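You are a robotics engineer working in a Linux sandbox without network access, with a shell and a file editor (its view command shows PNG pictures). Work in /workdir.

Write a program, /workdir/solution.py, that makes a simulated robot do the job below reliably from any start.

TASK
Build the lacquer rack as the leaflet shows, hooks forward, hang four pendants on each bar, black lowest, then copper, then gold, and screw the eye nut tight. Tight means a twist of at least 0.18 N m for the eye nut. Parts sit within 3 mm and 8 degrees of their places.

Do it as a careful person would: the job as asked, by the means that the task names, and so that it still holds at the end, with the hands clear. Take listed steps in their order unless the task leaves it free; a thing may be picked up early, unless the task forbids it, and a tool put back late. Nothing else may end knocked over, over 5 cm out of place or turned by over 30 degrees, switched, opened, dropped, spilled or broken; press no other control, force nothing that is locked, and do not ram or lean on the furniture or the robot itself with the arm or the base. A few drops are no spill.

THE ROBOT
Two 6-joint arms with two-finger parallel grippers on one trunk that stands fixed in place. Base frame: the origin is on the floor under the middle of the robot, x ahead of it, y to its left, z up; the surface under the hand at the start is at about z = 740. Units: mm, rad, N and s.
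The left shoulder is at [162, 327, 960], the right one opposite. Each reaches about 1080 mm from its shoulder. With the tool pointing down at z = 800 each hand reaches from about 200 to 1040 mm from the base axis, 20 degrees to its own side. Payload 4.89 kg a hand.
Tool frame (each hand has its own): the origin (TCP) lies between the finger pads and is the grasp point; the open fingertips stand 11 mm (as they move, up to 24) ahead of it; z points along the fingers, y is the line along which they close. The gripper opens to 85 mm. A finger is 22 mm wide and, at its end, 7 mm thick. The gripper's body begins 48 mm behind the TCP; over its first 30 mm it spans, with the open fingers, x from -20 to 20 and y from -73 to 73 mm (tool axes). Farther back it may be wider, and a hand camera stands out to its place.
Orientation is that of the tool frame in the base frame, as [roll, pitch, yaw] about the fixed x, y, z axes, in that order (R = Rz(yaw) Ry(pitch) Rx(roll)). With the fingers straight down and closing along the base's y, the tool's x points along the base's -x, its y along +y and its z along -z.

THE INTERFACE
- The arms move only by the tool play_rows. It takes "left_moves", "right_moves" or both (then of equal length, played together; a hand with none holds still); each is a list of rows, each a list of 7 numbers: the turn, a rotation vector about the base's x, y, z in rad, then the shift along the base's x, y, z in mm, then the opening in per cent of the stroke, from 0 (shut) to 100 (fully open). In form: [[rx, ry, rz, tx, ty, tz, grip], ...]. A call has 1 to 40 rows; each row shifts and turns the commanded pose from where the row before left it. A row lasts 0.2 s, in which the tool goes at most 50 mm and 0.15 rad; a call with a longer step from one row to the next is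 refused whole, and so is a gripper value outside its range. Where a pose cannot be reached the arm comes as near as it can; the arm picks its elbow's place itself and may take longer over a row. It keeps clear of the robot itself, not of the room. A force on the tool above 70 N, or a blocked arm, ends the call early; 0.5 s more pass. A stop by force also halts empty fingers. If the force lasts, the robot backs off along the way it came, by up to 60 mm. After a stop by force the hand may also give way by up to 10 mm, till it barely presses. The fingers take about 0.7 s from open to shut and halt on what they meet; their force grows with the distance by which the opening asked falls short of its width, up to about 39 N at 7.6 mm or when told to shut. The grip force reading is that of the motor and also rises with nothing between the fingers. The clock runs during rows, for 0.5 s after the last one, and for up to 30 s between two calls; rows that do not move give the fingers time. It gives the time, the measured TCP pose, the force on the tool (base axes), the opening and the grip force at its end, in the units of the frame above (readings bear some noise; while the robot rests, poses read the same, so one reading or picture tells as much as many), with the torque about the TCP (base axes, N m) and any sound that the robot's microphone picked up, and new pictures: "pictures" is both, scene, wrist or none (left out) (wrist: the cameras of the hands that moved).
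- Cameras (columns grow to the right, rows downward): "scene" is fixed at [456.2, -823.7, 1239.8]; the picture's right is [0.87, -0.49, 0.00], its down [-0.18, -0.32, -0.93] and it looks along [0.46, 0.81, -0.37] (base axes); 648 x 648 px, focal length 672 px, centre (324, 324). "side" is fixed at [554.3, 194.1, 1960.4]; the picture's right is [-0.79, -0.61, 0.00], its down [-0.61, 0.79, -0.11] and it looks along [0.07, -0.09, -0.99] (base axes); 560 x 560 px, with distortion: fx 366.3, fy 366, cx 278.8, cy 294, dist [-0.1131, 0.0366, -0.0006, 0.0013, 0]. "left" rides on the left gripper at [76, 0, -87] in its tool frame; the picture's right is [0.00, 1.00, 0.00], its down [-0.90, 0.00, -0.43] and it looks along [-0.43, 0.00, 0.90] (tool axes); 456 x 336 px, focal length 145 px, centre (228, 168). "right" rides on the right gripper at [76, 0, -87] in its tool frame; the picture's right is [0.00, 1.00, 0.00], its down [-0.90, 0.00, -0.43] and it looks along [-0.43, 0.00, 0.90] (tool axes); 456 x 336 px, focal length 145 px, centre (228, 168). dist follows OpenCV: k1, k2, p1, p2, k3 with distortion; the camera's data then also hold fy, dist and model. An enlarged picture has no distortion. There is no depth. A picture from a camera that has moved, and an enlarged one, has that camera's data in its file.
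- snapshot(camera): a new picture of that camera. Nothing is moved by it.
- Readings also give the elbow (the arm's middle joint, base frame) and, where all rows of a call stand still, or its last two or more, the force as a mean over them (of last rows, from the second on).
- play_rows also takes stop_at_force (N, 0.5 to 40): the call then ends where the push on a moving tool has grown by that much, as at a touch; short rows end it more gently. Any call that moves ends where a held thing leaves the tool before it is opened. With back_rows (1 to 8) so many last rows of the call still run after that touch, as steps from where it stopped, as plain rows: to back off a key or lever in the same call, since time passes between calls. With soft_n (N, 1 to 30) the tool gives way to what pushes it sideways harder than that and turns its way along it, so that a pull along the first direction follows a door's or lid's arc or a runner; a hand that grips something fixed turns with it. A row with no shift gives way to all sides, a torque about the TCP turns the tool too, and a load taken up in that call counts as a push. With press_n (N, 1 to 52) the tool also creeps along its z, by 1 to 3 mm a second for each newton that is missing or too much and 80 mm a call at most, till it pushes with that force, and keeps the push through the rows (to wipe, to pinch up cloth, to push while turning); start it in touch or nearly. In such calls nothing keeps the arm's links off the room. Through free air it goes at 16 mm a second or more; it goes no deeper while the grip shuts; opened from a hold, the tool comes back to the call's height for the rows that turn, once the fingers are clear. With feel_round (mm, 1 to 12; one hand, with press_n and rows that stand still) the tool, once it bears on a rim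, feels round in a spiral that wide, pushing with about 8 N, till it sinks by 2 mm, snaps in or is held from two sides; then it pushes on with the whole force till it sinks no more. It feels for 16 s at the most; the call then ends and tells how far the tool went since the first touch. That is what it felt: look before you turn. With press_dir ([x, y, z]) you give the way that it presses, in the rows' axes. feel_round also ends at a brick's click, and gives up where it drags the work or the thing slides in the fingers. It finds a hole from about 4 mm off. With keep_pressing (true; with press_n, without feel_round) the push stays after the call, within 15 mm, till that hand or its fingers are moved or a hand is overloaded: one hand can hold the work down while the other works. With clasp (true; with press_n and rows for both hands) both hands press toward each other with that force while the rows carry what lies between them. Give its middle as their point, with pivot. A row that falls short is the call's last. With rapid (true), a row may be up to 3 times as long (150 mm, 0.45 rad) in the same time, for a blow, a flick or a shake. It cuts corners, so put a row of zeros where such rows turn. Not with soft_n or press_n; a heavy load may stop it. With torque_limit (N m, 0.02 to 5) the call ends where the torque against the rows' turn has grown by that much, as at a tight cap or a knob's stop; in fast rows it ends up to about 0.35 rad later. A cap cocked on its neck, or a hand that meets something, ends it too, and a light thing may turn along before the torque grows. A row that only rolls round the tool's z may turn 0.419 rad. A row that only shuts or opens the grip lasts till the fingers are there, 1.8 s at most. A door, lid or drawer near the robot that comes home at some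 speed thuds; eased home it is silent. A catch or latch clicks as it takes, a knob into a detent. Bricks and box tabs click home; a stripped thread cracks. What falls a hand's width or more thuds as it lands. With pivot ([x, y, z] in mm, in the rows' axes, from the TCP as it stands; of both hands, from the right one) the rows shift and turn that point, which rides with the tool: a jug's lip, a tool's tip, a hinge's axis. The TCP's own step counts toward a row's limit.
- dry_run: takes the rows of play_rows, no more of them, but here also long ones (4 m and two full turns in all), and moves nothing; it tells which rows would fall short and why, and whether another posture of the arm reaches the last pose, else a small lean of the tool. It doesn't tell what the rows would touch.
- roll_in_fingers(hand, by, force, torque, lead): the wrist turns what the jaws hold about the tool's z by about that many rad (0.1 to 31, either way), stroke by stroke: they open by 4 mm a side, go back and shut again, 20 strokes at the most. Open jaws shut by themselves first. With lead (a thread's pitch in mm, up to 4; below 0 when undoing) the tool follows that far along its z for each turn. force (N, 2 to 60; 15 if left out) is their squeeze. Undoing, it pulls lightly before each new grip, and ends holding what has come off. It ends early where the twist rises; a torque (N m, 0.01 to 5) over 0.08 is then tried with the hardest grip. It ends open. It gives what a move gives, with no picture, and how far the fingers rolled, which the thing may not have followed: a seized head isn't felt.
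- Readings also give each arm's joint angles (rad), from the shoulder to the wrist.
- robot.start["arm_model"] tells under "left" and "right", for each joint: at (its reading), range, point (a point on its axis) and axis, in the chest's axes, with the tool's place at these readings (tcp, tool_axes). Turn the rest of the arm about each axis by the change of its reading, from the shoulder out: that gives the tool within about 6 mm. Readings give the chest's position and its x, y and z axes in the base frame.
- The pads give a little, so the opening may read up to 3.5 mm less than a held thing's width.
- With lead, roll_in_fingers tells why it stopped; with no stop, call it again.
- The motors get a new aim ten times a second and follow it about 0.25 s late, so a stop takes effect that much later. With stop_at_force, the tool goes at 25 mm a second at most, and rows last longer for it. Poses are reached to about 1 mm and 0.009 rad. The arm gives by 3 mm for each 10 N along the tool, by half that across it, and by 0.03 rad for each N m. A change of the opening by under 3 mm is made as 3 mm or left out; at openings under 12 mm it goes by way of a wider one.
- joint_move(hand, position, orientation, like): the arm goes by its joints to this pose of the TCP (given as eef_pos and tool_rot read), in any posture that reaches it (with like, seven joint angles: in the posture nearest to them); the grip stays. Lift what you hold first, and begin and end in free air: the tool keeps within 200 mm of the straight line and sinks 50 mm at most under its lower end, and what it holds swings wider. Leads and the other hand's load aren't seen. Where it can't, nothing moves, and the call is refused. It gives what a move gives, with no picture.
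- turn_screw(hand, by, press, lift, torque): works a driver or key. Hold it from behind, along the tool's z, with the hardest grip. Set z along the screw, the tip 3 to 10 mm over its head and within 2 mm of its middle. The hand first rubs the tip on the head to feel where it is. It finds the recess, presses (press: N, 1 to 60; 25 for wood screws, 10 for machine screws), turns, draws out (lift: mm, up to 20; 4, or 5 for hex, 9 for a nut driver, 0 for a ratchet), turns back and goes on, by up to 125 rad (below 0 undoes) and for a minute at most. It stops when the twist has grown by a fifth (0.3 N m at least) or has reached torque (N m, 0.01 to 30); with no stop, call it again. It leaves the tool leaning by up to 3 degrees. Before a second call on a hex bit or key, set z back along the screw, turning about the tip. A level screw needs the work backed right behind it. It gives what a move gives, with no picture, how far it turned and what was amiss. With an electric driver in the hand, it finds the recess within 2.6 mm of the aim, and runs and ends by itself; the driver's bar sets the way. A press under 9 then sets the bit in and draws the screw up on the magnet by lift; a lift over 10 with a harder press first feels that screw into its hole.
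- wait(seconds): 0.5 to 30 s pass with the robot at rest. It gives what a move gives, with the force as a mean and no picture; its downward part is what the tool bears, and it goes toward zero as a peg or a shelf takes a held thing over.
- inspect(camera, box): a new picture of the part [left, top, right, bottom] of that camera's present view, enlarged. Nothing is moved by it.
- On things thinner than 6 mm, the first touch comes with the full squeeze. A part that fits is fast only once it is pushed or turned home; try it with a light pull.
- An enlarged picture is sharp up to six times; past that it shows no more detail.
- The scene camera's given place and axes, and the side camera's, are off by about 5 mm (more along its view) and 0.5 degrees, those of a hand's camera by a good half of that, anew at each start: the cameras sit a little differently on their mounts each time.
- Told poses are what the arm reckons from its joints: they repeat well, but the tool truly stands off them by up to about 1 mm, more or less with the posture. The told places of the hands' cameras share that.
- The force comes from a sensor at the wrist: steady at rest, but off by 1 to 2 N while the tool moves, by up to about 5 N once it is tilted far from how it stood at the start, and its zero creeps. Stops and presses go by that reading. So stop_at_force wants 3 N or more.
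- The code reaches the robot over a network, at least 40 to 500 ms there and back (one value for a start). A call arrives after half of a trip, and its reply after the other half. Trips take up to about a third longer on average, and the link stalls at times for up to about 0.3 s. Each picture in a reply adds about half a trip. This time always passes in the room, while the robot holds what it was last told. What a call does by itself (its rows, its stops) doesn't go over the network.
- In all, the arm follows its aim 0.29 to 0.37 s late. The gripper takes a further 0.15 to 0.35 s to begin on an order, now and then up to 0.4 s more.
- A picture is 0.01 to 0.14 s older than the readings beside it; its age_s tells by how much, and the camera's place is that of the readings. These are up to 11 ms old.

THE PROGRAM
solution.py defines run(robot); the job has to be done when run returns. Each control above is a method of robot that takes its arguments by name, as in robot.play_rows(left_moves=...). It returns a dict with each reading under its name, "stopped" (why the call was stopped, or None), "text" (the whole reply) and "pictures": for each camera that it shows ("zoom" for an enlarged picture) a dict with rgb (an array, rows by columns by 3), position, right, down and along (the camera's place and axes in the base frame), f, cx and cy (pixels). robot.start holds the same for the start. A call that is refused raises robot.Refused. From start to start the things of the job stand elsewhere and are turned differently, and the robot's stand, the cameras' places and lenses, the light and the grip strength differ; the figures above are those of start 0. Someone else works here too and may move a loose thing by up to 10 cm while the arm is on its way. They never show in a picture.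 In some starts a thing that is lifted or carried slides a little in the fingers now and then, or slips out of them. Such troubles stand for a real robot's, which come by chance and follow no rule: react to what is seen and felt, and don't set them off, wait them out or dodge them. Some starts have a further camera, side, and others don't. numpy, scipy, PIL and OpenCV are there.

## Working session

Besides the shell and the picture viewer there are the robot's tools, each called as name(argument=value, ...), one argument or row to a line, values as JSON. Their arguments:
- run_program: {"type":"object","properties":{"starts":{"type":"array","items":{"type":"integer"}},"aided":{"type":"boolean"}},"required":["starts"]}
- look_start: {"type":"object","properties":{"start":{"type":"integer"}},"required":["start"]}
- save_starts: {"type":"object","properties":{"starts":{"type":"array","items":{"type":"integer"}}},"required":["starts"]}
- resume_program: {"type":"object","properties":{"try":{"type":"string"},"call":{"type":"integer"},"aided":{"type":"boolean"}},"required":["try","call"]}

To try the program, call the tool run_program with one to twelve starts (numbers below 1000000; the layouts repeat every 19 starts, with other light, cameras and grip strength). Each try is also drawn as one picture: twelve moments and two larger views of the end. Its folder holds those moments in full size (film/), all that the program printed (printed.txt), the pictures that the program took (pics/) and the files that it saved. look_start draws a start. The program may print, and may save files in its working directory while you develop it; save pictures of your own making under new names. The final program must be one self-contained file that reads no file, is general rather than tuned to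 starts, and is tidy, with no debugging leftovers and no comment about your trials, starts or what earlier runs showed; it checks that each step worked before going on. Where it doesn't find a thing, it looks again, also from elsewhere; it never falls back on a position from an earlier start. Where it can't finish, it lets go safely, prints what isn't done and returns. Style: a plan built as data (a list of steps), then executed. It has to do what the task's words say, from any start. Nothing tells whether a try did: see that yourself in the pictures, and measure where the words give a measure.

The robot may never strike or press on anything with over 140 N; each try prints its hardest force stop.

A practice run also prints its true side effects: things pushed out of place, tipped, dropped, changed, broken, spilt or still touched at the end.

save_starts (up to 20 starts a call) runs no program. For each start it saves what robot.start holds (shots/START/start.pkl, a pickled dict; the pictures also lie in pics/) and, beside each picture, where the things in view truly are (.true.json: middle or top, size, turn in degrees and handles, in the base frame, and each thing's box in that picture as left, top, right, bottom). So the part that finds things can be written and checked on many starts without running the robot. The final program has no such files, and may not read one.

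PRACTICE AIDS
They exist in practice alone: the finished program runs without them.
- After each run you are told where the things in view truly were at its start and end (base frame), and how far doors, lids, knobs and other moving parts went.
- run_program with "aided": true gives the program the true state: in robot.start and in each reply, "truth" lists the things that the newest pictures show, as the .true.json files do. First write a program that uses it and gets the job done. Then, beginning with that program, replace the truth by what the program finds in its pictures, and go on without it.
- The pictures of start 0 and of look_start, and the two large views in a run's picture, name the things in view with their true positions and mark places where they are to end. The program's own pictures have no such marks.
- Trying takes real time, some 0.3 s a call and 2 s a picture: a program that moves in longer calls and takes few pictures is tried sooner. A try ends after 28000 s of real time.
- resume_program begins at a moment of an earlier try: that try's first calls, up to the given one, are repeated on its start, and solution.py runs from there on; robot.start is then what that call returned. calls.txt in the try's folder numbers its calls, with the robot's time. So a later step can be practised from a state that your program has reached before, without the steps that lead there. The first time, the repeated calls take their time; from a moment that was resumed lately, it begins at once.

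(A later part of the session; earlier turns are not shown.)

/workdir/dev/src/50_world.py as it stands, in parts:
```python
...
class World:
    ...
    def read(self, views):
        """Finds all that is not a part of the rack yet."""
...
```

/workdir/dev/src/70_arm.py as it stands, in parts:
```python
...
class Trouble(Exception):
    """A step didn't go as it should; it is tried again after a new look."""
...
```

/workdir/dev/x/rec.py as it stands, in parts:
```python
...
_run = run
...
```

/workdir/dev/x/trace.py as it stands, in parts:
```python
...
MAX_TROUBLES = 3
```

```bash
cd /workdir; sed -n 230,440p dev/src/80_job.py; cat dev/build.sh dev/x/trace.py dev/x/rec.py
```

```text
        over, seat = self.aim(move, move.target.R @ (-24, 0, 6) if thing.kind == "bar" else 3 * Z)
        arm.go([over + 2 * Z], 0.4)
        here = over
        for _ in range(3):
            arm.feel([here, Pose((*here.p[:2], seat.p[2] - 3), here.R)], 15)
            if arm.pose.p[2] < seat.p[2] + 2.5:
                break
            if arm.pose.p[2] > over.p[2] - 28:
                arm.press(10, feel_round=4, press_dir=[0, 0, -1])
            here = arm.pose + -Z
        else:
            arm.go([Pose((*arm.pose.p[:2], over.p[2] + 20), arm.pose.R)], 0.2)
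            raise Trouble(f"the {thing.name} doesn't slide down the post")
        self.let_go(move)
        arm.go([way_out(thing.kind, arm.pose)])

    def hang(self, move):
        """Hangs a pendant on its hook."""
        arm, foot = self.arms[move.hand], self.world.foot.pose
        bar = min((bar for bar in self.world.rack if bar.kind == "bar"), key=lambda bar: abs(bar.pose.p[2] - move.target.p[2]))
        bar.pose = foot @ bar.seat
        hook = bar.pose.inverse() @ move.target
        self.carry(move, way_in("pendant", move.target)[0])
        self.see_held(move)
        view = arm.look(bar.pose @ hook @ box((-25, 15), (-90, 90), (10, 26)))
        if not self.refit(bar, [view], freedoms(bar.pose.R, rx=1.5, rz=0.5, y=0.5)):
            raise Trouble("the bar isn't where it was")
        seat = Pose((bar.pose @ hook).p, move.target.R)
        path = [pose @ move.held.inverse() for pose in way_in("pendant", seat)]
        arm.feel(path[1:], 8, 0.12)
        if np.linalg.norm(arm.pose.p - path[-1].p) > 5:
            arm.go([pose for pose in path[:0:-1] if pose.p[2] > arm.pose.p[2]] + path[:1], 0.2)
            raise Trouble(f"the {move.thing.name} doesn't go over its hook")
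        self.let_go(move)
        arm.go([way_out("pendant", arm.pose)], 0.6)

    def screw(self, move):
        """Sets the nut on the stud and turns it tight."""
        arm = self.arms[move.hand]
        over, seat = self.aim(move, 4 * Z - 16 * (move.target @ move.held.inverse()).R[:, 0])
        arm.go([over + -2 * Z], 0.3)
        arm.press(8, feel_round=4)
        if arm.pose.p[2] > over.p[2] - 7:
            arm.go([over + 10 * Z], 0.3)
            raise Trouble("the nut doesn't find the stud")
        for _ in range(8):
            if stopped := arm.call("roll_in_fingers", hand=move.hand, by=31, lead=1, torque=TIGHT, force=20):
                break
        arm.opening = arm.gap
        height = arm.pose.p[2] - seat.p[2]
        self.let_go(move)
        arm.go([backed(arm.pose, APPROACH)])
        if not stopped or "twist" not in stopped or abs(height) > 3:
            raise Trouble(f"the nut isn't tight on the top bar: {stopped}")

    # ------------------------------------------------ steps

    def withdraw(self):
        """Puts back what a hand still holds, and takes both hands to where they wait."""
        if move := self.carrying:
            arm = self.arms[move.hand]
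            if arm.gap > 3 and move.thing.kind != "foot":
                self.carrying = None
                with contextlib.suppress(Trouble):
                    self.set_down(move, move.origin)
            self.let_go(move)
        for hand in HANDS:
            self.park(hand)
        return True

    def take_stock(self):
        """Empties the hands and finds out where everything is."""
        if self.surveys:
            self.withdraw()
        views = self.survey()
        if self.world.rack:
            self.measure_rack()
            self.check_rack(strict=False)
            self.withdraw()
        self.world.read(views)
        if self.world.lacking():
            self.world.read(views + self.survey())
        if not self.world.all("foot") or not self.world.all("stand"):
            raise Trouble("the foot or the stands aren't in sight")
        return True

    def clear_site(self):
        space = self.world.work_space
        in_the_way = [thing for thing in self.world.loose if space.distance(thing.pose @ thing.shape.skin) < 8]
        if len(self.world.rack) > 1 or not in_the_way:
            return True
        self.bring_nearer(in_the_way)
        return False

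    def fetch_foot(self):
        """Slides the foot to the site. It is heavy, so it is held low on its post and hardly leaves the bench."""
        foot, site = self.world.foot, self.world.site
        if np.linalg.norm(foot.pose.p - site.p) < 35:
            if not foot.seat:
                self.measure_rack(8)
            foot.seat = Pose()
            return True
        move = Planner(self.world, foot).direct(site)
        if move is None:
            raise Trouble("no grip on the foot is free")
        self.pick(move)
        arm, lift = self.arms[move.hand], LIFT["foot"] * Z
        there = arm.pose + (site.p - foot.pose.p)
        arm.go([arm.pose + lift, there + lift, there], 0.17)
        self.let_go(move)
        arm.go([backed(arm.pose, APPROACH)])
        foot.pose = Pose(site.p, foot.pose.R)
        return False

    def lay_out(self):
        """Brings the parts nearer that an arm couldn't reach past the growing rack."""
        far = [thing for thing in self.world.loose if thing.kind in ("bar", "nut")
               and not Planner(self.world, thing).handy(thing.pose)]
        if len(self.world.rack) > 1 or not far:
            return True
        self.bring_nearer(sorted(far, key=lambda thing: thing.pose.p[0]))
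        return False

    def fit_part(self, kind, colour, seat):
        if any(thing.seat is seat for thing in self.world.things):
            return True
        loose = [thing for thing in self.world.loose if (thing.kind, thing.colour) == (kind, colour)]
        if not loose:
            raise Trouble(f"no loose {kind} is in sight")
        moves = [move for thing in loose if (move := Planner(self.world, thing).direct(self.world.foot.pose @ seat))]
        if not moves:
            self.bring_nearer(sorted(loose, key=lambda thing: thing.pose.p[0]))
            return False
        move = max(moves, key=lambda move: move.score)
        self.pick(move)
        self.fitting = move.thing, seat
        {"sleeve": self.thread, "bar": self.thread, "pendant": self.hang, "nut": self.screw}[kind](move)
        if kind == "nut":
            move.thing.seat = seat
        elif not self.see_seated(move.thing, seat, [self.arms[move.hand].look(move.target @ move.thing.shape.corners, 18)]):
            raise Trouble(f"the {move.thing.name} isn't seen in its place")
        self.fitting = None
        return True

    def check_rack(self, strict=True):
        """Checks that all pendants still hang, and whether a fitting that was cut short has come about."""
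        views = self.view_rack()
        doubtful = [(thing, thing.seat) for thing in self.world.rack if thing.kind == "pendant"]
        doubtful += [self.fitting] if self.fitting and self.fitting[0].kind != "nut" else []
        self.fitting = None
        gone = [thing.name for thing, seat in doubtful if not self.see_seated(thing, seat, views)]
        if gone and strict:
            raise Trouble(f"not seen on the rack: {', '.join(gone)}")
        return True


@dataclass(eq=False)
class Step:
    what: str
    action: object     # a method of Job; it tells whether the step is done, or has only come nearer
    arguments: tuple = ()


def make_plan():
    plan = [Step("find the parts", Job.take_stock), Step("clear the foot's way", Job.clear_site),
            Step("slide the foot within reach", Job.fetch_foot), Step("clear the bench round the foot", Job.clear_site),
            Step("lay the far parts within reach", Job.lay_out)]
    height = PLATE_TOP
    for tier, colour in enumerate(("black", "copper", "gold"), 1):
        plan.append(Step(f"sleeve {tier}", Job.fit_part, ("sleeve", "white", Pose(height * Z))))
        height += SLEEVE_LENGTH
        plan.append(Step(f"bar {tier}", Job.fit_part, ("bar", "green", Pose(height * Z))))
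        plan += [Step(f"{colour} pendant {number}", Job.fit_part, ("pendant", colour, Pose(HUNG + (0, y, height))))
                 for number, y in enumerate(HOOKS, 1)]
        height += HUB_HEIGHT
    return plan + [Step("eye nut", Job.fit_part, ("nut", "gold", Pose(height * Z))),
                   Step("check the rack", Job.check_rack), Step("hands clear", Job.withdraw)]


def carry_out(job, plan):
    """Works through the plan, from its top again after any trouble, and gives the steps that stay undone."""
    tries, position = collections.Counter(), 0
    while position < len(plan):
        step = plan[position]
        if tries[step] >= TRIES:
            with contextlib.suppress(Trouble):
                job.withdraw()
            break
        try:
            if step.action(job, *step.arguments):
                position += 1
                continue
        except Trouble as trouble:
            print(f"{step.what}: {trouble}")
            position = 0
        tries[step] += 1
    return plan[position:]


def run(robot):
    undone = carry_out(Job(robot), make_plan())
    print("Not done: " + ", ".join(step.what for step in undone) if undone else "The rack is built.")
cd /workdir; if [ "$1" = final ]; then cat dev/src/*.py > solution.py; else cat dev/src/*.py dev/x/trace.py dev/x/rec.py "$@" > solution.py; fi; python3 -c "import ast;ast.parse(open('/workdir/solution.py').read())"; wc -l solution.py


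# ---- dev harness: logs fits and moves to trace.txt
_T = open('trace.txt', 'w'); _S = dict(job=None, troubles=0, quiet=False)
def _log(*a):
    j = _S['job']; arm = j.arms['left']
    print(f"[{arm.robot.n} {arm.readings['time']:.0f}s]", *a, file=_T, flush=True)
def _f(v, d=1): return '(' + ','.join(f'{x:.{d}f}' for x in v) + ')'
_init = Job.__init__
def _new_init(self, robot): _init(self, robot); _S['job'] = self
Job.__init__ = _new_init
_fit = fit
def fit(shape, colour, pose, views, free, others=(), **kw):
    r = _fit(shape, colour, pose, views, free, others, **kw)
    if not _S['quiet']:
        import sys
        kind = [k for k, s in SHAPES.items() if s is shape]; d = pose.step_to(r.pose)
        who = sys._getframe(1).f_code.co_name; who = sys._getframe(2).f_code.co_name if who == 'refit' else who
        _log('  fit', who, kind[0] if kind else '?', f'm{r.match:.2f} e{r.extra:.2f} n{r.count}', 'd', _f(d[:3]), _f(np.degrees(d[3:])), 'at', _f(r.pose.p), f'{heading(r.pose.R[:, 0]):.1f}')
    return r
_read = World.read
def _new_read(self, *a, **k):
    _S['quiet'] = True
    try: return _read(self, *a, **k)
    finally:
        _S['quiet'] = False
        _log('survey', [(t.name[:6], _f(t.pose.p, 0)) for t in self.things if not t.placed and t.kind not in ('pendant', 'stand')], self.lacking())
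World.read = _new_read
_pick = Job.pick
def _new_pick(self, move):
    t = move.thing; at = t.pose @ move.twin @ move.grip.pose
    _log('PICK', t.name, _f(t.pose.p, 0), move.hand, f'w{move.grip.width} lean{angle(at.R[:, 2], -Z):.0f}>{heading(at.R[:, 2]):.0f} s{move.score:.0f}', '->', _f(move.target.p, 0))
    return _pick(self, move)
Job.pick = _new_pick
_call = Arm.call
def _new_call(self, control, **kw):
    stopped = _call(self, control, **kw); r = self.readings; h = self.hand
    rows = kw.get(h + '_moves', ())
    if stopped or len(kw) > 1 or len(rows) == 1:
        _log('  ', control[:4], h[0], len(rows), {k[:5]: v for k, v in kw.items() if 'moves' not in k and k != 'hand'}, _f(r[h + '_eef_pos']), 'F', _f(r[h + '_contact_force']), 'gap', self.gap, (stopped or '')[:90])
    return stopped
Arm.call = _new_call
_Trouble = Trouble.__init__
def _new_trouble(self, *a):
    _log('TROUBLE', *a); _S['troubles'] += 1
    if _S['troubles'] > MAX_TROUBLES: raise RuntimeError('too many troubles: ' + a[0])
Trouble.__init__ = _new_trouble
MAX_TROUBLES = 3


# ---- dev harness: records every call and reply
import pickle as _pickle, time as _time, traceback as _tb, zlib as _zlib
def _pack(r):
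    r = dict(r)
    if r.get('pictures'):
        r['pictures'] = {k: dict(p, rgb=cv2.imencode('.png', p['rgb'])[1].tobytes()) for k, p in r['pictures'].items()}
    return r
class _Rec:
    def __init__(s, robot):
        s._r = robot; s.start = robot.start; s.Refused = robot.Refused
        s._f = open('rec.pkl', 'wb'); _pickle.dump(('start', {}, _pack(robot.start)), s._f); s.n = 0
    def __getattr__(s, name):
        def call(**kw):
            try:
                r = getattr(s._r, name)(**kw)
            except s.Refused as e:
                _pickle.dump((name, kw, str(e)), s._f); s._f.flush(); raise
            s.n += 1
            _pickle.dump((name, kw, _pack(r)), s._f); s._f.flush()
            return r
        return call
_run = run
def run(robot):
    t = _time.time(); r = _Rec(robot)
    try: _run(r)
    finally: print(f'[{r.n} calls, wall {_time.time()-t:.0f} s, cpu {_time.process_time():.0f} s, began {_time.strftime("%H:%M:%S", _time.gmtime(t))}]')
```

```bash
cd /workdir; cat dev/common.py dev/mock.py dev/mockall.sh dev/mkworld.py dev/x/survey_only.py
```

```text
import sys,pickle,json,glob,time; sys.path.insert(0,'/workdir/dev')
import recs
from montage import montage
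exec(compile(recs.source(),'src','exec'))
np.set_printoptions(precision=2,suppress=True,linewidth=200)
def tpose(s,h): return Pose(s[h+'_eef_pos'],Rotation.from_euler('xyz',s[h+'_tool_rot']).as_matrix())
def told(p): return Pose(p['position'],np.array([p['right'],p['down'],p['along']]).T)
def truth(start):
    T={}
    for f in glob.glob(f'/workdir/shots/{start%19}/pics/*.true.json'):
        for t in json.load(open(f))['things']: T[(t['name'],tuple(t['centre']))]=t
    return list(T.values())
def tpart(t):
    n=t['name']; c=np.array(t['centre']); R=turn(Z,t['yaw']-90)
    if 'foot' in n: return 'foot',Pose(c-25*R[:,0]-119*Z,R)
    if 'bar' in n: return 'bar',Pose(c-11.5*R[:,0]-8*Z,R)
    if 'sleeve' in n: return 'sleeve',Pose(c-27*Z)
    return n.split()[0],Pose(c,R)
def shot(s): return pickle.load(open(f'/workdir/shots/{s}/start.pkl','rb'))
def survey_views(run,zoom=True):
    P=recs.pics(run); M={}
    for p in P:
        if p['cam'] in HANDS and 280<p['f']<300 and p['cam'] not in M: M[p['cam']]=calibrate_mount(p)[0]
    V=[]
    for p in P:
        if p['cam'] in HANDS and (200<p['f']<280 if zoom else p['f']<200):
            h=p['cam']; T=tpose(p['state'],h); v=View(p,T@M[h],T,p['state'][h+'_finger_gap']); v.name=h; v.raw=p['rgb']; V.append(v)
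    return V
def with_bench(V):
    for h in HANDS:
        b=bench_colour([v for v in V if v.name==h])
        for v in V:
            if v.name==h: v.bench=b
    return V
def draw(v,items,k=2,crop=None):
    im=cv2.resize(getattr(v,'raw',v.rgb.astype('u1')),None,fx=k,fy=k,interpolation=cv2.INTER_CUBIC); U=[]
    for shape,pose,*o in items:
        p,n,c=outline(shape,pose,v,*o); uv=(v.project(p)+.5)*k-.5; U.append(uv)
        for u,cc in zip(uv,c): im[int(round(u[1])),int(round(u[0]))]=(255,0,255) if cc else (0,255,255)
    if crop:
        U=np.vstack(U); m=((U.min(0)+U.max(0))/2 if len(U) else np.array([400,300])).astype(int); x=np.clip(m[0]-crop//2,0,im.shape[1]-crop); y=np.clip(m[1]-crop//2,0,im.shape[0]-crop); im=im[y:y+crop,x:x+crop]
    return im
def cached(s):
    V=[]
    for p,c,h,b,n in pickle.load(open(f'/workdir/dev/cache/V{s}.pkl','rb')):
        v=View(p,Pose(*c),Pose(*h),85,b); v.name=n; v.raw=p['rgb']; V.append(v)
    return V
def world(S,stuck=False):
    w=World(); T,w.clutter,w.elbow_room=pickle.load(open(f'/workdir/dev/cache/W{S}.pkl','rb'))
    w.things=[Thing(k,c,Pose(p,R)) for k,c,p,R in T]
    if stuck:
        T=pickle.load(open(f'/tmp/stuck{S}.pkl','rb')); w.things=[Thing(k,c,Pose(p,R),None if pl is None else Pose(pl)) for k,c,p,R,pl in T]
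    return w
def why(space,pose,gap):
    links=link_balls(space.hand,pose)
    if links is None: return 'IK'
    (balls,radii),hand=links,hand_shape(round(gap)); corners,fingers=pose@hand.corners,hand.corners[:,2]>-30
    trunk=np.vstack([corners,balls[14:]-radii[14:,None]*X])
    d=dict(tip=corners[fingers,2].min()-TABLE,body=corners[~fingers,2].min()-TABLE,armT=(balls[:,2]-radii).min()-TABLE-10,arm=(space.tall.query(balls,distance_upper_bound=120)[0]-radii).min()-8,trunk=np.maximum(trunk[:,0]-TRUNK_FRONT,np.abs(trunk[:,1])-TRUNK_SIDE).min(),hand=space.distance(hand,pose,15))
    return ' '.join(f'{k}={v:.1f}' for k,v in d.items() if v<15)
def plan_view(w,marks=(),k=.55):
    im=np.full((int(1000*k),int(1320*k),3),235,'u1'); px=lambda P:np.c_[(660-P[:,1])*k,(1200-P[:,0])*k].round().astype(np.int32)
    er=cv2.resize((w.elbow_room>0).astype('u1')[::-1,::-1],im.shape[1::-1],interpolation=0); im[er==0]=170
    C=w.clutter[np.argsort(w.clutter[:,2])]
    for u,z in zip(px(C),C[:,2]): cv2.circle(im,tuple(map(int,u)),2,(int(min(255,(z-740)*1.2)),80,int(max(0,200-(z-740)))),-1)
    col=dict(green=(0,150,0),white=(255,255,255),slate=(60,70,100),gold=(220,180,0),black=(0,0,0),copper=(200,90,30),brown=(120,80,40))
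    for t in w.things:
        for pc in t.shape.pieces: cv2.fillConvexPoly(im,cv2.convexHull(px(t.pose@pc.corners)),col[t.colour])
    for P,c in marks:
        for u in px(np.atleast_2d(P)): cv2.circle(im,tuple(map(int,u)),2,c,-1)
    return im
"""offline planner test with perfect perception: python3 dev/mock.py LAYOUT..."""
exec(open('/workdir/dev/common.py').read())
class Fake:
    class Refused(Exception): pass
    def __init__(s,n):
        s.start=shot(n); s.s=dict(s.start,pictures={},stopped=None); s.P={h:tpose(s.s,h) for h in HANDS}; s.n=0; s.job=None
    def play_rows(s,**kw):
        s.n+=1; s.s['stopped']=None
        for h in HANDS:
            P=s.P[h]; rows=kw.get(h+'_moves',[])
            assert len(rows)<=40
            for r in rows:
                assert np.linalg.norm(r[3:6])<=50 and np.linalg.norm(r[:3])<=.15,r
                P=P.nudged(np.r_[r[3:6],r[:3]])
                if arm_posture(h,P,.1) is None: print('   NO IK',h,P.p.round(),P.R[:,2].round(2))
            if rows:
                g=rows[-1][6]*.85; s.s[h+'_finger_gap']=g if g>0 else (s.move.grip.width or 22); n=len(rows)
            if 'feel_round' in kw and rows: P=P+-9*Z
            s.P[h]=P; s.s[h+'_eef_pos']=P.p.tolist(); s.s[h+'_tool_rot']=Rotation.from_matrix(P.R).as_euler('xyz').tolist()
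        s.s['time']+=1.3+.2*n*(2 if 'stop_at_force' in kw else 1); return dict(s.s)
    def roll_in_fingers(s,hand,**kw):
        s.P[hand]=s.P[hand]+-5*Z; s.s[hand+'_eef_pos']=s.P[hand].p.tolist(); s.s['time']+=200; return dict(s.s,stopped='twist')
def survey(self):
    for p in LOOKOUTS[:1]: self.move_both({h:lookout(h,p) for h in HANDS})
    if self.world.things:
        pickle.dump([(t.kind,t.colour,t.pose.p,t.pose.R,t.seat and t.seat.p) for t in self.world.things],open(f'/tmp/stuck{S}.pkl','wb')); raise SystemExit('RESURVEY')
    self.surveys+=1
    return []
def read(self,views):
    T,self.clutter,self.elbow_room=pickle.load(open(f'/workdir/dev/cache/W{S}.pkl','rb'))
    self.things=[Thing(k,c,Pose(p,R)) for k,c,p,R in T]
    print(f' foot yaw {heading(self.foot.pose.R[:,0]):.0f} site {self.site.p[:2].round()}',end='')
Job.survey=survey; World.read=read
import os
if os.environ.get('SITE'): SITE_A,SITE_B,SITE_C=eval(os.environ['SITE'])
Arm.look=lambda s,*a: type('V',(),dict(camera=s.pose@s.mount))
fit=lambda shape,colour,pose,*a: Fit(pose,1,1,100)
def search(views,kind,*a):
    t=R.move.target
    return [Fit(flat(*t.p[:2],77) if t.R[2,2]>.9 else t,1)]
_pick=Job.pick
def pick(self,move):
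    R.move=move; t=move.thing; at=t.pose@move.twin@move.grip.pose; lv=[i for i,L in enumerate(GRIPS[t.kind]) if any(g is move.grip for g in L)][0]
    if VERB or ALL and t.kind!='pendant' and (lv or move.score<12): print(f"  {t.name} ({t.pose.p[0]:.0f},{t.pose.p[1]:.0f}) {move.hand[0]} L{lv} w{move.grip.width} lean{angle(at.R[:,2],-Z):.0f}>{heading(at.R[:,2]):.0f} s{move.score:.0f}"+('' if lv==0 else f" -> ({move.target.p[0]:.0f},{move.target.p[1]:.0f})"),end=';')
    return _pick(self,move)
Job.pick=pick
_route=Space.route
def route(self,start,goal,gap,load=None,*a):
    r=_route(self,start,goal,gap,load,*a)
    if r is None and a[0]>10: print(' (tight route)',end='')
    elif r is None:
        print('\n  NOROUTE',self.hand,gap,[ (chart(self.hand,p)[:3].round(),np.degrees(chart(self.hand,p)[3:]).round(),round(self.room(p,gap,load),1),why(self,p,gap)) for p in (start,goal)])
    return r
Space.route=route
_tr=Trouble.__init__
def tr(self,*a):
    w=JOB.world; pickle.dump([(t.kind,t.colour,t.pose.p,t.pose.R,t.seat and t.seat.p) for t in w.things],open(f'/tmp/stuck{S}.pkl','wb'))
    raise SystemExit('TROUBLE '+a[0]+f' rack {len(w.rack)}')
Trouble.__init__=tr
_ji=Job.__init__
def ji(self,r):
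    global JOB; JOB=self; _ji(self,r)
Job.__init__=ji
VERB='-v' in sys.argv; ALL='-a' in sys.argv
for S in [int(a) for a in sys.argv[1:] if a[0]!='-']:
    t=time.time(); R=Fake(S); print(f'{S}:',end='')
    try: run(R)
    except SystemExit as e: print(e)
    print(f'   [{R.n} calls, sim {R.s["time"]:.0f} s, cpu {time.time()-t:.0f} s]',flush=True)
cd /workdir; export OMP_NUM_THREADS=1 OPENBLAS_NUM_THREADS=1
(timeout 560 python3 dev/mock.py 0 1 2 3 4 5 6 7 8 > /tmp/mA.txt 2>&1 & timeout 560 python3 dev/mock.py 9 10 11 12 13 14 15 16 17 18 > /tmp/mB.txt 2>&1; wait); cat /tmp/mA.txt /tmp/mB.txt
exec(open('/workdir/dev/common.py').read())
for s in map(int,sys.argv[1:]):
    t=time.time(); V=cached(s); W=World(); W.read(V)
    print(s,W.lacking(),len(W.clutter),f'{time.time()-t:.0f}s',end='; ')
    pickle.dump(([(t.kind,t.colour,t.pose.p,t.pose.R) for t in W.things],W.clutter,W.elbow_room),open(f'/workdir/dev/cache/W{s}.pkl','wb'))


_vi = View.__init__
def _new_vi(self, picture, *a, **k): _vi(self, picture, *a, **k); self.picture = picture
View.__init__ = _new_vi
def _run(robot):
    job = Job(robot); V = job.survey(); n = len(V) // 2
    _pickle.dump([({k: v.picture[k] for k in ('rgb', 'f', 'cx', 'cy')}, (v.camera.p, v.camera.R), (v.hand_pose.p, v.hand_pose.R), v.bench, HANDS[i // n]) for i, v in enumerate(V)], open('V.pkl', 'wb'))
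```

```bash
cd /workdir; python3 - <<'E'
p='dev/x/trace.py'; s=open(p).read()
s=s.replace("not t.placed","not t.seat").replace("MAX_TROUBLES = 3","MAX_TROUBLES = 4")
s=s.replace("raise RuntimeError('too many troubles: ' + a[0])","raise _Abort('too many troubles: ' + a[0])").replace("_Trouble = Trouble.__init__","class _Abort(BaseException): pass\n_Trouble = Trouble.__init__")
open(p,'w').write(s)
p='dev/x/rec.py'; s=open(p).read()
s=s.replace("    try: _run(r)\n","    try: _run(r)\n    except _Abort as e: print('ABORT', e)\n")
open(p,'w').write(s)
E
bash dev/build.sh; cat dev/call.py dev/pic.py dev/recs.py; ls runs | tail -8; nproc; free -g
```

```text
1814 solution.py
"""python3 dev/call.py RUN N...: shows calls"""
exec(open('/workdir/dev/common.py').read())
L=[c for c in recs.load(sys.argv[1],raw=True) if not isinstance(c[2],str)]
for n in map(int,sys.argv[2:]):
    name,kw,r=L[n]; print('--',n,name,{k:v for k,v in kw.items() if 'moves' not in k})
    for h in HANDS:
        if h+'_moves' in kw:
            for k,g in itertools.groupby(np.round(kw[h+'_moves'],2).tolist(),key=lambda r:tuple(np.round(r[3:6]))): g=list(g); print('   ',h,len(g),'x',g[0])
    hs=[h for h in HANDS if h+'_moves' in kw or kw.get('hand')==h]
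    print('   ',[l for l in r['text'].split('\n') if l and not l.startswith(('chest',*[OTHER[h] for h in hs if len(hs)==1])) and 'elbow' not in l and 'joint' not in l and '_rot' not in l])
"""python3 dev/pic.py RUN cols size call..."""
exec(open('/workdir/dev/common.py').read())
L=[c for c in recs.load(sys.argv[1],raw=True) if not isinstance(c[2],str)]
N=list(map(int,sys.argv[4:])); ims=[list(recs.unpack(L[n][2])['pictures'].values())[0]['rgb'] for n in N]
montage(ims,'/workdir/dev/v/m1.png',int(sys.argv[2]),int(sys.argv[3]) or None,list(map(str,N)))
import pickle,cv2,numpy as np,sys,glob
sys.path.insert(0,'/workdir/dev')
from montage import montage
def unpack(r):
    if isinstance(r,dict) and r.get('pictures'):
        r=dict(r,pictures={k:dict(p,rgb=cv2.imdecode(np.frombuffer(p['rgb'],'u1'),1)) for k,p in r['pictures'].items()})
    return r
def load(run,raw=False):
    f=open(f'/workdir/runs/{run}/rec.pkl','rb'); out=[]
    while True:
        try: n,kw,r=pickle.load(f)
        except (EOFError,pickle.UnpicklingError): return out
        out.append((n,kw,r if raw else unpack(r)))
def pics(run):
    st={}; out=[]
    for i,(n,kw,r) in enumerate(load(run)):
        if isinstance(r,str): continue
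        st.update({k:v for k,v in r.items() if k!='pictures'})
        for k,p in (r.get('pictures') or {}).items(): out.append(dict(p,cam=kw.get('camera',k) if k=='zoom' else k,zoom=k=='zoom',state=dict(st),call=i))
    return out
def source(*nums):
    return ''.join(open(f).read() for f in sorted(glob.glob('/workdir/dev/src/*.py')) if not nums or int(f.split('/')[-1][:2])<=nums[0])
if __name__=='__main__':
    P=pics(sys.argv[1]); idx=eval('list('+sys.argv[2]+')',dict(P=P,Z=[i for i,p in enumerate(P) if p['zoom']]))
    montage([P[i]['rgb'] for i in idx],'/workdir/dev/v/m1.png',int(sys.argv[3]),int(sys.argv[4]) if len(sys.argv)>4 else None,[f"{i} c{P[i]['call']} {P[i]['cam']}" for i in idx])
014_start5
014_start6
015_start6
016_start6
017_start0
017_start1
017_start14
017_start7
2
               total        used        free      shared  buff/cache   available
Mem:               3           0           3           0           0           3
Swap:              0           0           0
```

run_program(
  starts=[0,2,3,4,6,7,9,14],
  aided=true,
)

```text
start 0: the program ran to its end; ended at 1134 s after 455 calls; force stops 0; side effects: none; picture: runs/018_start0/film.png
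truly, at the start (base frame, mm): rack foot middle [852.0, -2.0, 859.0], turned -95.0 degrees; spacer sleeve middle [750.0, 42.0, 767.0], turned -110.0 degrees; hook bar middle [634.0, 40.0, 748.0], turned -61.0 degrees; black fan pendant middle [755.0, 185.0, 770.0], turned -90.0 degrees; black fan pendant middle [791.0, -225.0, 770.0], turned -90.0 degrees; black fan pendant middle [863.0, 185.0, 770.0], turned -90.0 degrees; black fan pendant middle [899.0, -225.0, 770.0], turned -90.0 degrees; spacer sleeve middle [928.0, 324.0, 767.0], turned -149.0 degrees; hook bar middle [962.0, -11.0, 748.0], turned -90.0 degrees; copper fan pendant middle [755.0, -225.0, 770.0], turned -90.0 degrees; copper fan pendant middle [827.0, 185.0, 770.0], turned -90.0 degrees; copper fan pendant middle [863.0, -225.0, 770.0], turned -90.0 degrees; copper fan pendant middle [935.0, 185.0, 770.0], turned -90.0 degrees; spacer sleeve middle [645.0, -109.0, 767.0], turned -8.0 degrees; hook bar middle [1024.0, -20.0, 748.0], turned -90.0 degrees; gold fan pendant middle [791.0, 185.0, 770.0], turned -90.0 degrees
truly, at the end (base frame, mm): rack foot middle [594.0, -20.0, 859.0], turned -96.0 degrees; spacer sleeve middle [619.0, -23.0, 853.0], turned 155.0 degrees; hook bar middle [608.0, -21.0, 888.0], turned -96.0 degrees; black fan pendant middle [604.0, 17.0, 800.0], turned -95.0 degrees; black fan pendant middle [596.0, -58.0, 800.0], turned -95.0 degrees; black fan pendant middle [611.0, 91.0, 800.0], turned -95.0 degrees; black fan pendant middle [589.0, -133.0, 800.0], turned -95.0 degrees; spacer sleeve middle [619.0, -22.0, 923.0], turned 100.0 degrees; hook bar middle [608.0, -21.0, 958.0], turned -96.0 degrees; copper fan pendant middle [596.0, -58.0, 870.0], turned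 -96.0 degrees; copper fan pendant middle [604.0, 17.0, 870.0], turned -96.0 degrees; copper fan pendant middle [589.0, -133.0, 870.0], turned -96.0 degrees; copper fan pendant middle [611.0, 91.0, 869.0], turned -96.0 degrees; spacer sleeve middle [618.0, -23.0, 783.0], turned 45.0 degrees; hook bar middle [608.0, -22.0, 818.0], turned -95.0 degrees; gold fan pendant middle [604.0, 17.0, 939.0], turned -96.0 degrees
clear the foot's way: something is in the way at the bar
lay the far parts within reach: the nut didn't stay where it was put
lay the far parts within reach: the nut didn't stay where it was put
The rack is built.
[455 calls, wall 1629 s, cpu 71 s, began 15:48:44]

start 2: the program ran to its end; ended at 562 s after 275 calls; force stops 0; side effects: none; picture: runs/018_start2/film.png
truly, at the start (base frame, mm): rack foot middle [683.0, -139.0, 859.0], turned -60.0 degrees; spacer sleeve middle [896.0, 228.0, 767.0], turned -107.0 degrees; hook bar middle [523.0, 64.0, 748.0], turned -78.0 degrees; black fan pendant middle [605.0, 85.0, 770.0], turned -90.0 degrees; black fan pendant middle [641.0, -325.0, 770.0], turned -90.0 degrees; black fan pendant middle [713.0, 85.0, 770.0], turned -90.0 degrees; black fan pendant middle [749.0, -325.0, 770.0], turned -90.0 degrees; spacer sleeve middle [726.0, -5.0, 767.0], turned -18.0 degrees; hook bar middle [812.0, -136.0, 748.0], turned -89.0 degrees; copper fan pendant middle [605.0, -325.0, 770.0], turned -90.0 degrees; copper fan pendant middle [677.0, 85.0, 770.0], turned -90.0 degrees; copper fan pendant middle [713.0, -325.0, 770.0], turned -90.0 degrees; copper fan pendant middle [785.0, 85.0, 770.0], turned -90.0 degrees; spacer sleeve middle [529.0, -199.0, 767.0], turned -45.0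 degrees; hook bar middle [874.0, -120.0, 748.0], turned -90.0 degrees; gold fan pendant middle [641.0, 85.0, 770.0], turned -90.0 degrees
truly, at the end (base frame, mm): rack foot middle [483.0, -138.0, 859.0], turned -59.0 degrees; spacer sleeve middle [896.0, 228.0, 767.0], turned -107.0 degrees; hook bar middle [497.0, 192.0, 748.0], turned -167.0 degrees; black fan pendant middle [605.0, 85.0, 770.0], turned -90.0 degrees; black fan pendant middle [641.0, -325.0, 770.0], turned -90.0 degrees; black fan pendant middle [713.0, 85.0, 770.0], turned -90.0 degrees; black fan pendant middle [749.0, -325.0, 770.0], turned -90.0 degrees; spacer sleeve middle [726.0, -5.0, 767.0], turned -18.0 degrees; hook bar middle [812.0, -136.0, 748.0], turned -89.0 degrees; copper fan pendant middle [605.0, -325.0, 770.0], turned -90.0 degrees; copper fan pendant middle [677.0, 85.0, 770.0], turned -90.0 degrees; copper fan pendant middle [713.0, -325.0, 770.0], turned -90.0 degrees; copper fan pendant middle [785.0, 85.0, 770.0], turned -90.0 degrees; spacer sleeve middle [412.0, -300.0, 767.0], turned -46.0 degrees; hook bar middle [692.0, -101.0, 748.0], turned 118.0 degrees; gold fan pendant middle [641.0, 85.0, 770.0], turned -90.0 degrees
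lay the far parts within reach: the right hand didn't get there: stopped in row 3 (right hand): the held thing left the tool; the commanded pose is now the measured one
lay the far parts within reach: the nut isn't where it was
lay the far parts within reach: the nut isn't where it was
lay the far parts within reach: the nut isn't where it was
Not done: lay the far parts within reach, sleeve 1, bar 1, black pendant 1, black pendant 2, black pendant 3, black pendant 4, sleeve 2, bar 2, copper pendant 1, copper pendant 2, copper pendant 3, copper pendant 4, sleeve 3, bar 3, gold pendant 1, gold pendant 2, gold pendant 3, gold pendant 4, eye nut, check the rack, hands clear
[275 calls, wall 640 s, cpu 79 s, began 15:48:46]

start 3: the program ran to its end; ended at 440 s after 213 calls; force stops 0; side effects: black pendant1 is still touched; picture: runs/018_start3/film.png
truly, at the start (base frame, mm): rack foot middle [766.0, -77.0, 859.0], turned 74.0 degrees; spacer sleeve middle [948.0, 92.0, 767.0], turned 44.0 degrees; hook bar middle [594.0, -20.0, 748.0], turned 100.0 degrees; black fan pendant middle [705.0, 85.0, 770.0], turned -90.0 degrees; black fan pendant middle [741.0, -325.0, 770.0], turned -90.0 degrees; black fan pendant middle [813.0, 85.0, 770.0], turned -90.0 degrees; black fan pendant middle [849.0, -325.0, 770.0], turned -90.0 degrees; spacer sleeve middle [853.0, 163.0, 767.0], turned 177.0 degrees; hook bar middle [900.0, -150.0, 748.0], turned -93.0 degrees; copper fan pendant middle [705.0, -325.0, 770.0], turned -90.0 degrees; copper fan pendant middle [777.0, 85.0, 770.0], turned -90.0 degrees; copper fan pendant middle [813.0, -325.0, 770.0], turned -90.0 degrees; copper fan pendant middle [885.0, 85.0, 770.0], turned -90.0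 degrees; spacer sleeve middle [825.0, -198.0, 767.0], turned 90.0 degrees; hook bar middle [974.0, -120.0, 748.0], turned -90.0 degrees; gold fan pendant middle [741.0, 85.0, 770.0], turned -90.0 degrees
truly, at the end (base frame, mm): rack foot middle [534.0, -130.0, 859.0], turned 74.0 degrees; spacer sleeve middle [948.0, 92.0, 767.0], turned 44.0 degrees; hook bar middle [618.0, 190.0, 748.0], turned -170.0 degrees; black fan pendant middle [705.0, 85.0, 770.0], turned -90.0 degrees; black fan pendant middle [742.0, -325.0, 784.0], turned -90.0 degrees; black fan pendant middle [813.0, 85.0, 770.0], turned -90.0 degrees; black fan pendant middle [849.0, -325.0, 770.0], turned -90.0 degrees; spacer sleeve middle [853.0, 163.0, 767.0], turned 177.0 degrees; hook bar middle [879.0, -120.0, 748.0], turned -94.0 degrees; copper fan pendant middle [705.0, -325.0, 770.0], turned -90.0 degrees; copper fan pendant middle [777.0, 85.0, 770.0], turned -90.0 degrees; copper fan pendant middle [813.0, -325.0, 770.0], turned -90.0 degrees; copper fan pendant middle [885.0, 85.0, 770.0], turned -90.0 degrees; spacer sleeve middle [509.0, -124.0, 783.0], turned 164.0 degrees; hook bar middle [521.0, -126.0, 818.0], turned 74.0 degrees; gold fan pendant middle [741.0, 85.0, 770.0], turned -90.0 degrees
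bar 1: the fingers missed the bar
black pendant 1: the bar isn't where it was
black pendant 1: the bar isn't where it was
ABORT too many troubles: something is under the black pendant
[213 calls, wall 552 s, cpu 49 s, began 15:48:59]

start 4: the program ran to its end; ended at 634 s after 300 calls; force stops 0; side effects: none; picture: runs/018_start4/film.png
truly, at the start (base frame, mm): rack foot middle [784.0, 26.0, 859.0], turned -95.0 degrees; spacer sleeve middle [800.0, 311.0, 767.0], turned 162.0 degrees; hook bar middle [587.0, 8.0, 748.0], turned -137.0 degrees; black fan pendant middle [705.0, 235.0, 770.0], turned -90.0 degrees; black fan pendant middle [741.0, -175.0, 770.0], turned -90.0 degrees; black fan pendant middle [813.0, 235.0, 770.0], turned -90.0 degrees; black fan pendant middle [849.0, -175.0, 770.0], turned -90.0 degrees; spacer sleeve middle [677.0, 313.0, 767.0], turned -154.0 degrees; hook bar middle [891.0, 46.0, 748.0], turned 94.0 degrees; copper fan pendant middle [705.0, -175.0, 770.0], turned -90.0 degrees; copper fan pendant middle [777.0, 235.0, 770.0], turned -90.0 degrees; copper fan pendant middle [813.0, -175.0, 770.0], turned -90.0 degrees; copper fan pendant middle [885.0, 235.0, 770.0], turned -90.0 degrees; spacer sleeve middle [838.0, -233.0, 767.0], turned -2.0 degrees; hook bar middle [967.0, 43.0, 748.0], turned -89.0 degrees; gold fan pendant middle [741.0, 235.0, 770.0], turned -90.0 degrees
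truly, at the end (base frame, mm): rack foot middle [545.0, 29.0, 859.0], turned -94.0 degrees; spacer sleeve middle [800.0, 311.0, 767.0], turned 162.0 degrees; hook bar middle [549.0, -297.0, 748.0], turned -104.0 degrees; black fan pendant middle [554.0, 66.0, 799.0], turned -94.0 degrees; black fan pendant middle [548.0, -9.0, 801.0], turned -94.0 degrees; black fan pendant middle [558.0, 141.0, 798.0], turned -94.0 degrees; black fan pendant middle [560.0, -200.0, 765.0], turned -162.0 degrees; spacer sleeve middle [570.0, 27.0, 783.0], turned 108.0 degrees; hook bar middle [891.0, 46.0, 748.0], turned 94.0 degrees; copper fan pendant middle [705.0, -175.0, 770.0], turned -90.0 degrees; copper fan pendant middle [777.0, 235.0, 770.0], turned -90.0 degrees; copper fan pendant middle [813.0, -175.0, 770.0], turned -90.0 degrees; copper fan pendant middle [885.0, 235.0, 770.0], turned -90.0 degrees; spacer sleeve middle [838.0, -233.0, 767.0], turned -2.0 degrees; hook bar middle [559.0, 28.0, 818.0], turned -94.0 degrees; gold fan pendant middle [741.0, 235.0, 770.0], turned -90.0 degrees
clear the foot's way: something is in the way at the bar
clear the foot's way: the right hand didn't get there: stopped in row 8 (right hand): the held thing left the tool; the commanded pose is now the measured one
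lay the far parts within reach: the nut didn't stay where it was put
bar 1: the bar doesn't slide down the post
ABORT too many troubles: the right hand didn't get there: stopped in row 24 (right hand): the held thing left the tool; the commanded pose is now the measured one
[300 calls, wall 746 s, cpu 72 s, began 15:48:57]

start 6: the program ran to its end; ended at 490 s after 230 calls; force stops 0; side effects: black pendant1 is still touched; picture: runs/018_start6/film.png
truly, at the start (base frame, mm): rack foot middle [786.0, 146.0, 859.0], turned 66.0 degrees; spacer sleeve middle [828.0, 429.0, 767.0], turned -118.0 degrees; hook bar middle [621.0, 96.0, 748.0], turned -100.0 degrees; black fan pendant middle [705.0, 285.0, 770.0], turned -90.0 degrees; black fan pendant middle [741.0, -125.0, 770.0], turned -90.0 degrees; black fan pendant middle [813.0, 285.0, 770.0], turned -90.0 degrees; black fan pendant middle [849.0, -125.0, 770.0], turned -90.0 degrees; spacer sleeve middle [661.0, 347.0, 767.0], turned 22.0 degrees; hook bar middle [911.0, 76.0, 748.0], turned -88.0 degrees; copper fan pendant middle [705.0, -125.0, 770.0], turned -90.0 degrees; copper fan pendant middle [777.0, 285.0, 770.0], turned -90.0 degrees; copper fan pendant middle [813.0, -125.0, 770.0], turned -90.0 degrees; copper fan pendant middle [885.0, 285.0, 770.0], turned -90.0 degrees; spacer sleeve middle [1020.0, -185.0, 767.0], turned 138.0 degrees; hook bar middle [974.0, 80.0, 748.0], turned -90.0 degrees; gold fan pendant middle [741.0, 285.0, 770.0], turned -90.0 degrees
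truly, at the end (base frame, mm): rack foot middle [562.0, 92.0, 859.0], turned 79.0 degrees; spacer sleeve middle [828.0, 429.0, 767.0], turned -118.0 degrees; hook bar middle [549.0, 95.0, 818.0], turned 79.0 degrees; black fan pendant middle [705.0, 285.0, 770.0], turned -90.0 degrees; black fan pendant middle [742.0, -125.0, 785.0], turned -90.0 degrees; black fan pendant middle [813.0, 285.0, 770.0], turned -90.0 degrees; black fan pendant middle [849.0, -125.0, 770.0], turned -90.0 degrees; spacer sleeve middle [539.0, 97.0, 783.0], turned -94.0 degrees; hook bar middle [911.0, 76.0, 748.0], turned -88.0 degrees; copper fan pendant middle [705.0, -125.0, 770.0], turned -90.0 degrees; copper fan pendant middle [777.0, 285.0, 770.0], turned -90.0 degrees; copper fan pendant middle [813.0, -125.0, 770.0], turned -90.0 degrees; copper fan pendant middle [885.0, 285.0, 770.0], turned -90.0 degrees; spacer sleeve middle [1020.0, -185.0, 767.0], turned 138.0 degrees; hook bar middle [950.0, 373.0, 748.0], turned -1.0 degrees; gold fan pendant middle [741.0, 285.0, 770.0], turned -90.0 degrees
clear the foot's way: the fingers missed the bar
slide the foot within reach: the left hand didn't get there: stopped in row 26 (left hand): the held thing left the tool; the commanded pose is now the measured one
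lay the far parts within reach: the right hand didn't get there: stopped in row 12 (right hand): the held thing left the tool; the commanded pose is now the measured one
black pendant 1: the bar isn't where it was
ABORT too many troubles: something is under the black pendant
[230 calls, wall 611 s, cpu 58 s, began 15:48:45]

start 7: the program ran to its end; ended at 444 s after 232 calls; force stops 0; side effects: none; picture: runs/018_start7/film.png
truly, at the start (base frame, mm): rack foot middle [660.0, -83.0, 859.0], turned -89.0 degrees; spacer sleeve middle [563.0, 48.0, 767.0], turned -118.0 degrees; hook bar middle [491.0, -136.0, 748.0], turned 91.0 degrees; black fan pendant middle [555.0, 135.0, 770.0], turned -90.0 degrees; black fan pendant middle [591.0, -275.0, 770.0], turned -90.0 degrees; black fan pendant middle [663.0, 135.0, 770.0], turned -90.0 degrees; black fan pendant middle [699.0, -275.0, 770.0], turned -90.0 degrees; spacer sleeve middle [649.0, 63.0, 767.0], turned 55.0 degrees; hook bar middle [761.0, -70.0, 748.0], turned -90.0 degrees; copper fan pendant middle [555.0, -275.0, 770.0], turned -90.0 degrees; copper fan pendant middle [627.0, 135.0, 770.0], turned -90.0 degrees; copper fan pendant middle [663.0, -275.0, 770.0], turned -90.0 degrees; copper fan pendant middle [735.0, 135.0, 770.0], turned -90.0 degrees; spacer sleeve middle [673.0, -211.0, 767.0], turned -41.0 degrees; hook bar middle [824.0, -70.0, 748.0], turned -90.0 degrees; gold fan pendant middle [591.0, 135.0, 770.0], turned -90.0 degrees
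truly, at the end (base frame, mm): rack foot middle [476.0, -71.0, 859.0], turned -88.0 degrees; spacer sleeve middle [440.0, 150.0, 767.0], turned -118.0 degrees; hook bar middle [452.0, -389.0, 748.0], turned 92.0 degrees; black fan pendant middle [555.0, 135.0, 770.0], turned -90.0 degrees; black fan pendant middle [591.0, -275.0, 770.0], turned -90.0 degrees; black fan pendant middle [663.0, 135.0, 770.0], turned -90.0 degrees; black fan pendant middle [699.0, -275.0, 770.0], turned -90.0 degrees; spacer sleeve middle [649.0, 63.0, 767.0], turned 55.0 degrees; hook bar middle [761.0, -70.0, 748.0], turned -90.0 degrees; copper fan pendant middle [555.0, -275.0, 770.0], turned -90.0 degrees; copper fan pendant middle [627.0, 135.0, 770.0], turned -90.0 degrees; copper fan pendant middle [663.0, -275.0, 770.0], turned -90.0 degrees; copper fan pendant middle [735.0, 135.0, 770.0], turned -90.0 degrees; spacer sleeve middle [673.0, -211.0, 767.0], turned -41.0 degrees; hook bar middle [801.0, 255.0, 748.0], turned -1.0 degrees; gold fan pendant middle [591.0, 135.0, 770.0], turned -90.0 degrees
clear the foot's way: the fingers missed the bar
lay the far parts within reach: the nut isn't where it was
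lay the far parts within reach: the nut isn't where it was
lay the far parts within reach: the nut isn't where it was
ABORT too many troubles: the nut isn't where it was
[232 calls, wall 521 s, cpu 65 s, began 15:48:44]

start 9: the program ran to its end; ended at 622 s after 306 calls; force stops 0; side effects: none; picture: runs/018_start9/film.png
truly, at the start (base frame, mm): rack foot middle [724.0, -50.0, 859.0], turned 161.0 degrees; spacer sleeve middle [843.0, 206.0, 767.0], turned 28.0 degrees; hook bar middle [508.0, -57.0, 748.0], turned -104.0 degrees; black fan pendant middle [655.0, 135.0, 770.0], turned -90.0 degrees; black fan pendant middle [691.0, -275.0, 770.0], turned -90.0 degrees; black fan pendant middle [763.0, 135.0, 770.0], turned -90.0 degrees; black fan pendant middle [799.0, -275.0, 770.0], turned -90.0 degrees; spacer sleeve middle [624.0, 209.0, 767.0], turned 173.0 degrees; hook bar middle [861.0, -70.0, 748.0], turned -90.0 degrees; copper fan pendant middle [655.0, -275.0, 770.0], turned -90.0 degrees; copper fan pendant middle [727.0, 135.0, 770.0], turned -90.0 degrees; copper fan pendant middle [763.0, -275.0, 770.0], turned -90.0 degrees; copper fan pendant middle [835.0, 135.0, 770.0], turned -90.0 degrees; spacer sleeve middle [952.0, -326.0, 767.0], turned 153.0 degrees; hook bar middle [924.0, -70.0, 748.0], turned -90.0 degrees; gold fan pendant middle [691.0, 135.0, 770.0], turned -90.0 degrees
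truly, at the end (base frame, mm): rack foot middle [487.0, -48.0, 859.0], turned 161.0 degrees; spacer sleeve middle [843.0, 206.0, 767.0], turned 28.0 degrees; hook bar middle [483.0, -61.0, 818.0], turned 161.0 degrees; black fan pendant middle [521.0, -66.0, 799.0], turned 161.0 degrees; black fan pendant middle [592.0, -89.0, 798.0], turned 161.0 degrees; black fan pendant middle [449.0, -42.0, 800.0], turned 161.0 degrees; black fan pendant middle [781.0, -275.0, 774.0], turned -91.0 degrees; spacer sleeve middle [479.0, -72.0, 783.0], turned 155.0 degrees; hook bar middle [861.0, -70.0, 748.0], turned -90.0 degrees; copper fan pendant middle [655.0, -275.0, 770.0], turned -90.0 degrees; copper fan pendant middle [727.0, 135.0, 770.0], turned -90.0 degrees; copper fan pendant middle [761.0, -275.0, 770.0], turned -90.0 degrees; copper fan pendant middle [835.0, 135.0, 770.0], turned -90.0 degrees; spacer sleeve middle [952.0, -326.0, 767.0], turned 153.0 degrees; hook bar middle [726.0, -51.0, 748.0], turned -120.0 degrees; gold fan pendant middle [691.0, 135.0, 770.0], turned -90.0 degrees
lay the far parts within reach: the nut didn't stay where it was put
black pendant 4: the bar isn't where it was
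black pendant 4: no loose pendant is in sight
ABORT too many troubles: no loose pendant is in sight
[306 calls, wall 749 s, cpu 103 s, began 15:48:58]

start 14: the program ran to its end; ended at 1055 s after 430 calls; force stops 0; side effects: none; picture: runs/018_start14/film.png
truly, at the start (base frame, mm): rack foot middle [835.0, 36.0, 859.0], turned -74.0 degrees; spacer sleeve middle [947.0, 365.0, 767.0], turned -69.0 degrees; hook bar middle [701.0, 13.0, 748.0], turned -98.0 degrees; black fan pendant middle [755.0, 185.0, 770.0], turned -90.0 degrees; black fan pendant middle [791.0, -225.0, 770.0], turned -90.0 degrees; black fan pendant middle [863.0, 185.0, 770.0], turned -90.0 degrees; black fan pendant middle [899.0, -225.0, 770.0], turned -90.0 degrees; spacer sleeve middle [848.0, 253.0, 767.0], turned -75.0 degrees; hook bar middle [954.0, -35.0, 748.0], turned -89.0 degrees; copper fan pendant middle [755.0, -225.0, 770.0], turned -90.0 degrees; copper fan pendant middle [827.0, 185.0, 770.0], turned -90.0 degrees; copper fan pendant middle [863.0, -225.0, 770.0], turned -90.0 degrees; copper fan pendant middle [935.0, 185.0, 770.0], turned -90.0 degrees; spacer sleeve middle [794.0, -130.0, 767.0], turned 76.0 degrees; hook bar middle [1024.0, -20.0, 748.0], turned -90.0 degrees; gold fan pendant middle [791.0, 185.0, 770.0], turned -90.0 degrees
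truly, at the end (base frame, mm): rack foot middle [602.0, -27.0, 859.0], turned -74.0 degrees; spacer sleeve middle [626.0, -20.0, 923.0], turned 149.0 degrees; hook bar middle [615.0, -23.0, 888.0], turned -74.0 degrees; black fan pendant middle [597.0, 11.0, 800.0], turned -74.0 degrees; black fan pendant middle [618.0, -62.0, 800.0], turned -74.0 degrees; black fan pendant middle [576.0, 83.0, 800.0], turned -74.0 degrees; black fan pendant middle [639.0, -134.0, 800.0], turned -74.0 degrees; spacer sleeve middle [626.0, -20.0, 853.0], turned 152.0 degrees; hook bar middle [615.0, -23.0, 958.0], turned -74.0 degrees; copper fan pendant middle [618.0, -62.0, 870.0], turned -74.0 degrees; copper fan pendant middle [597.0, 11.0, 870.0], turned -74.0 degrees; copper fan pendant middle [639.0, -134.0, 869.0], turned -74.0 degrees; copper fan pendant middle [576.0, 83.0, 870.0], turned -74.0 degrees; spacer sleeve middle [627.0, -20.0, 783.0], turned 2.0 degrees; hook bar middle [615.0, -23.0, 818.0], turned -74.0 degrees; gold fan pendant middle [597.0, 11.0, 940.0], turned -74.0 degrees
slide the foot within reach: the left hand didn't get there: out of reach
find the parts: the left hand didn't get there: out of reach
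lay the far parts within reach: something is in the way at the bar
lay the far parts within reach: the left hand didn't get there: stopped in row 5 (left hand): the held thing left the tool; the commanded pose is now the measured one
The rack is built.
[430 calls, wall 1490 s, cpu 68 s, began 15:48:56]
```

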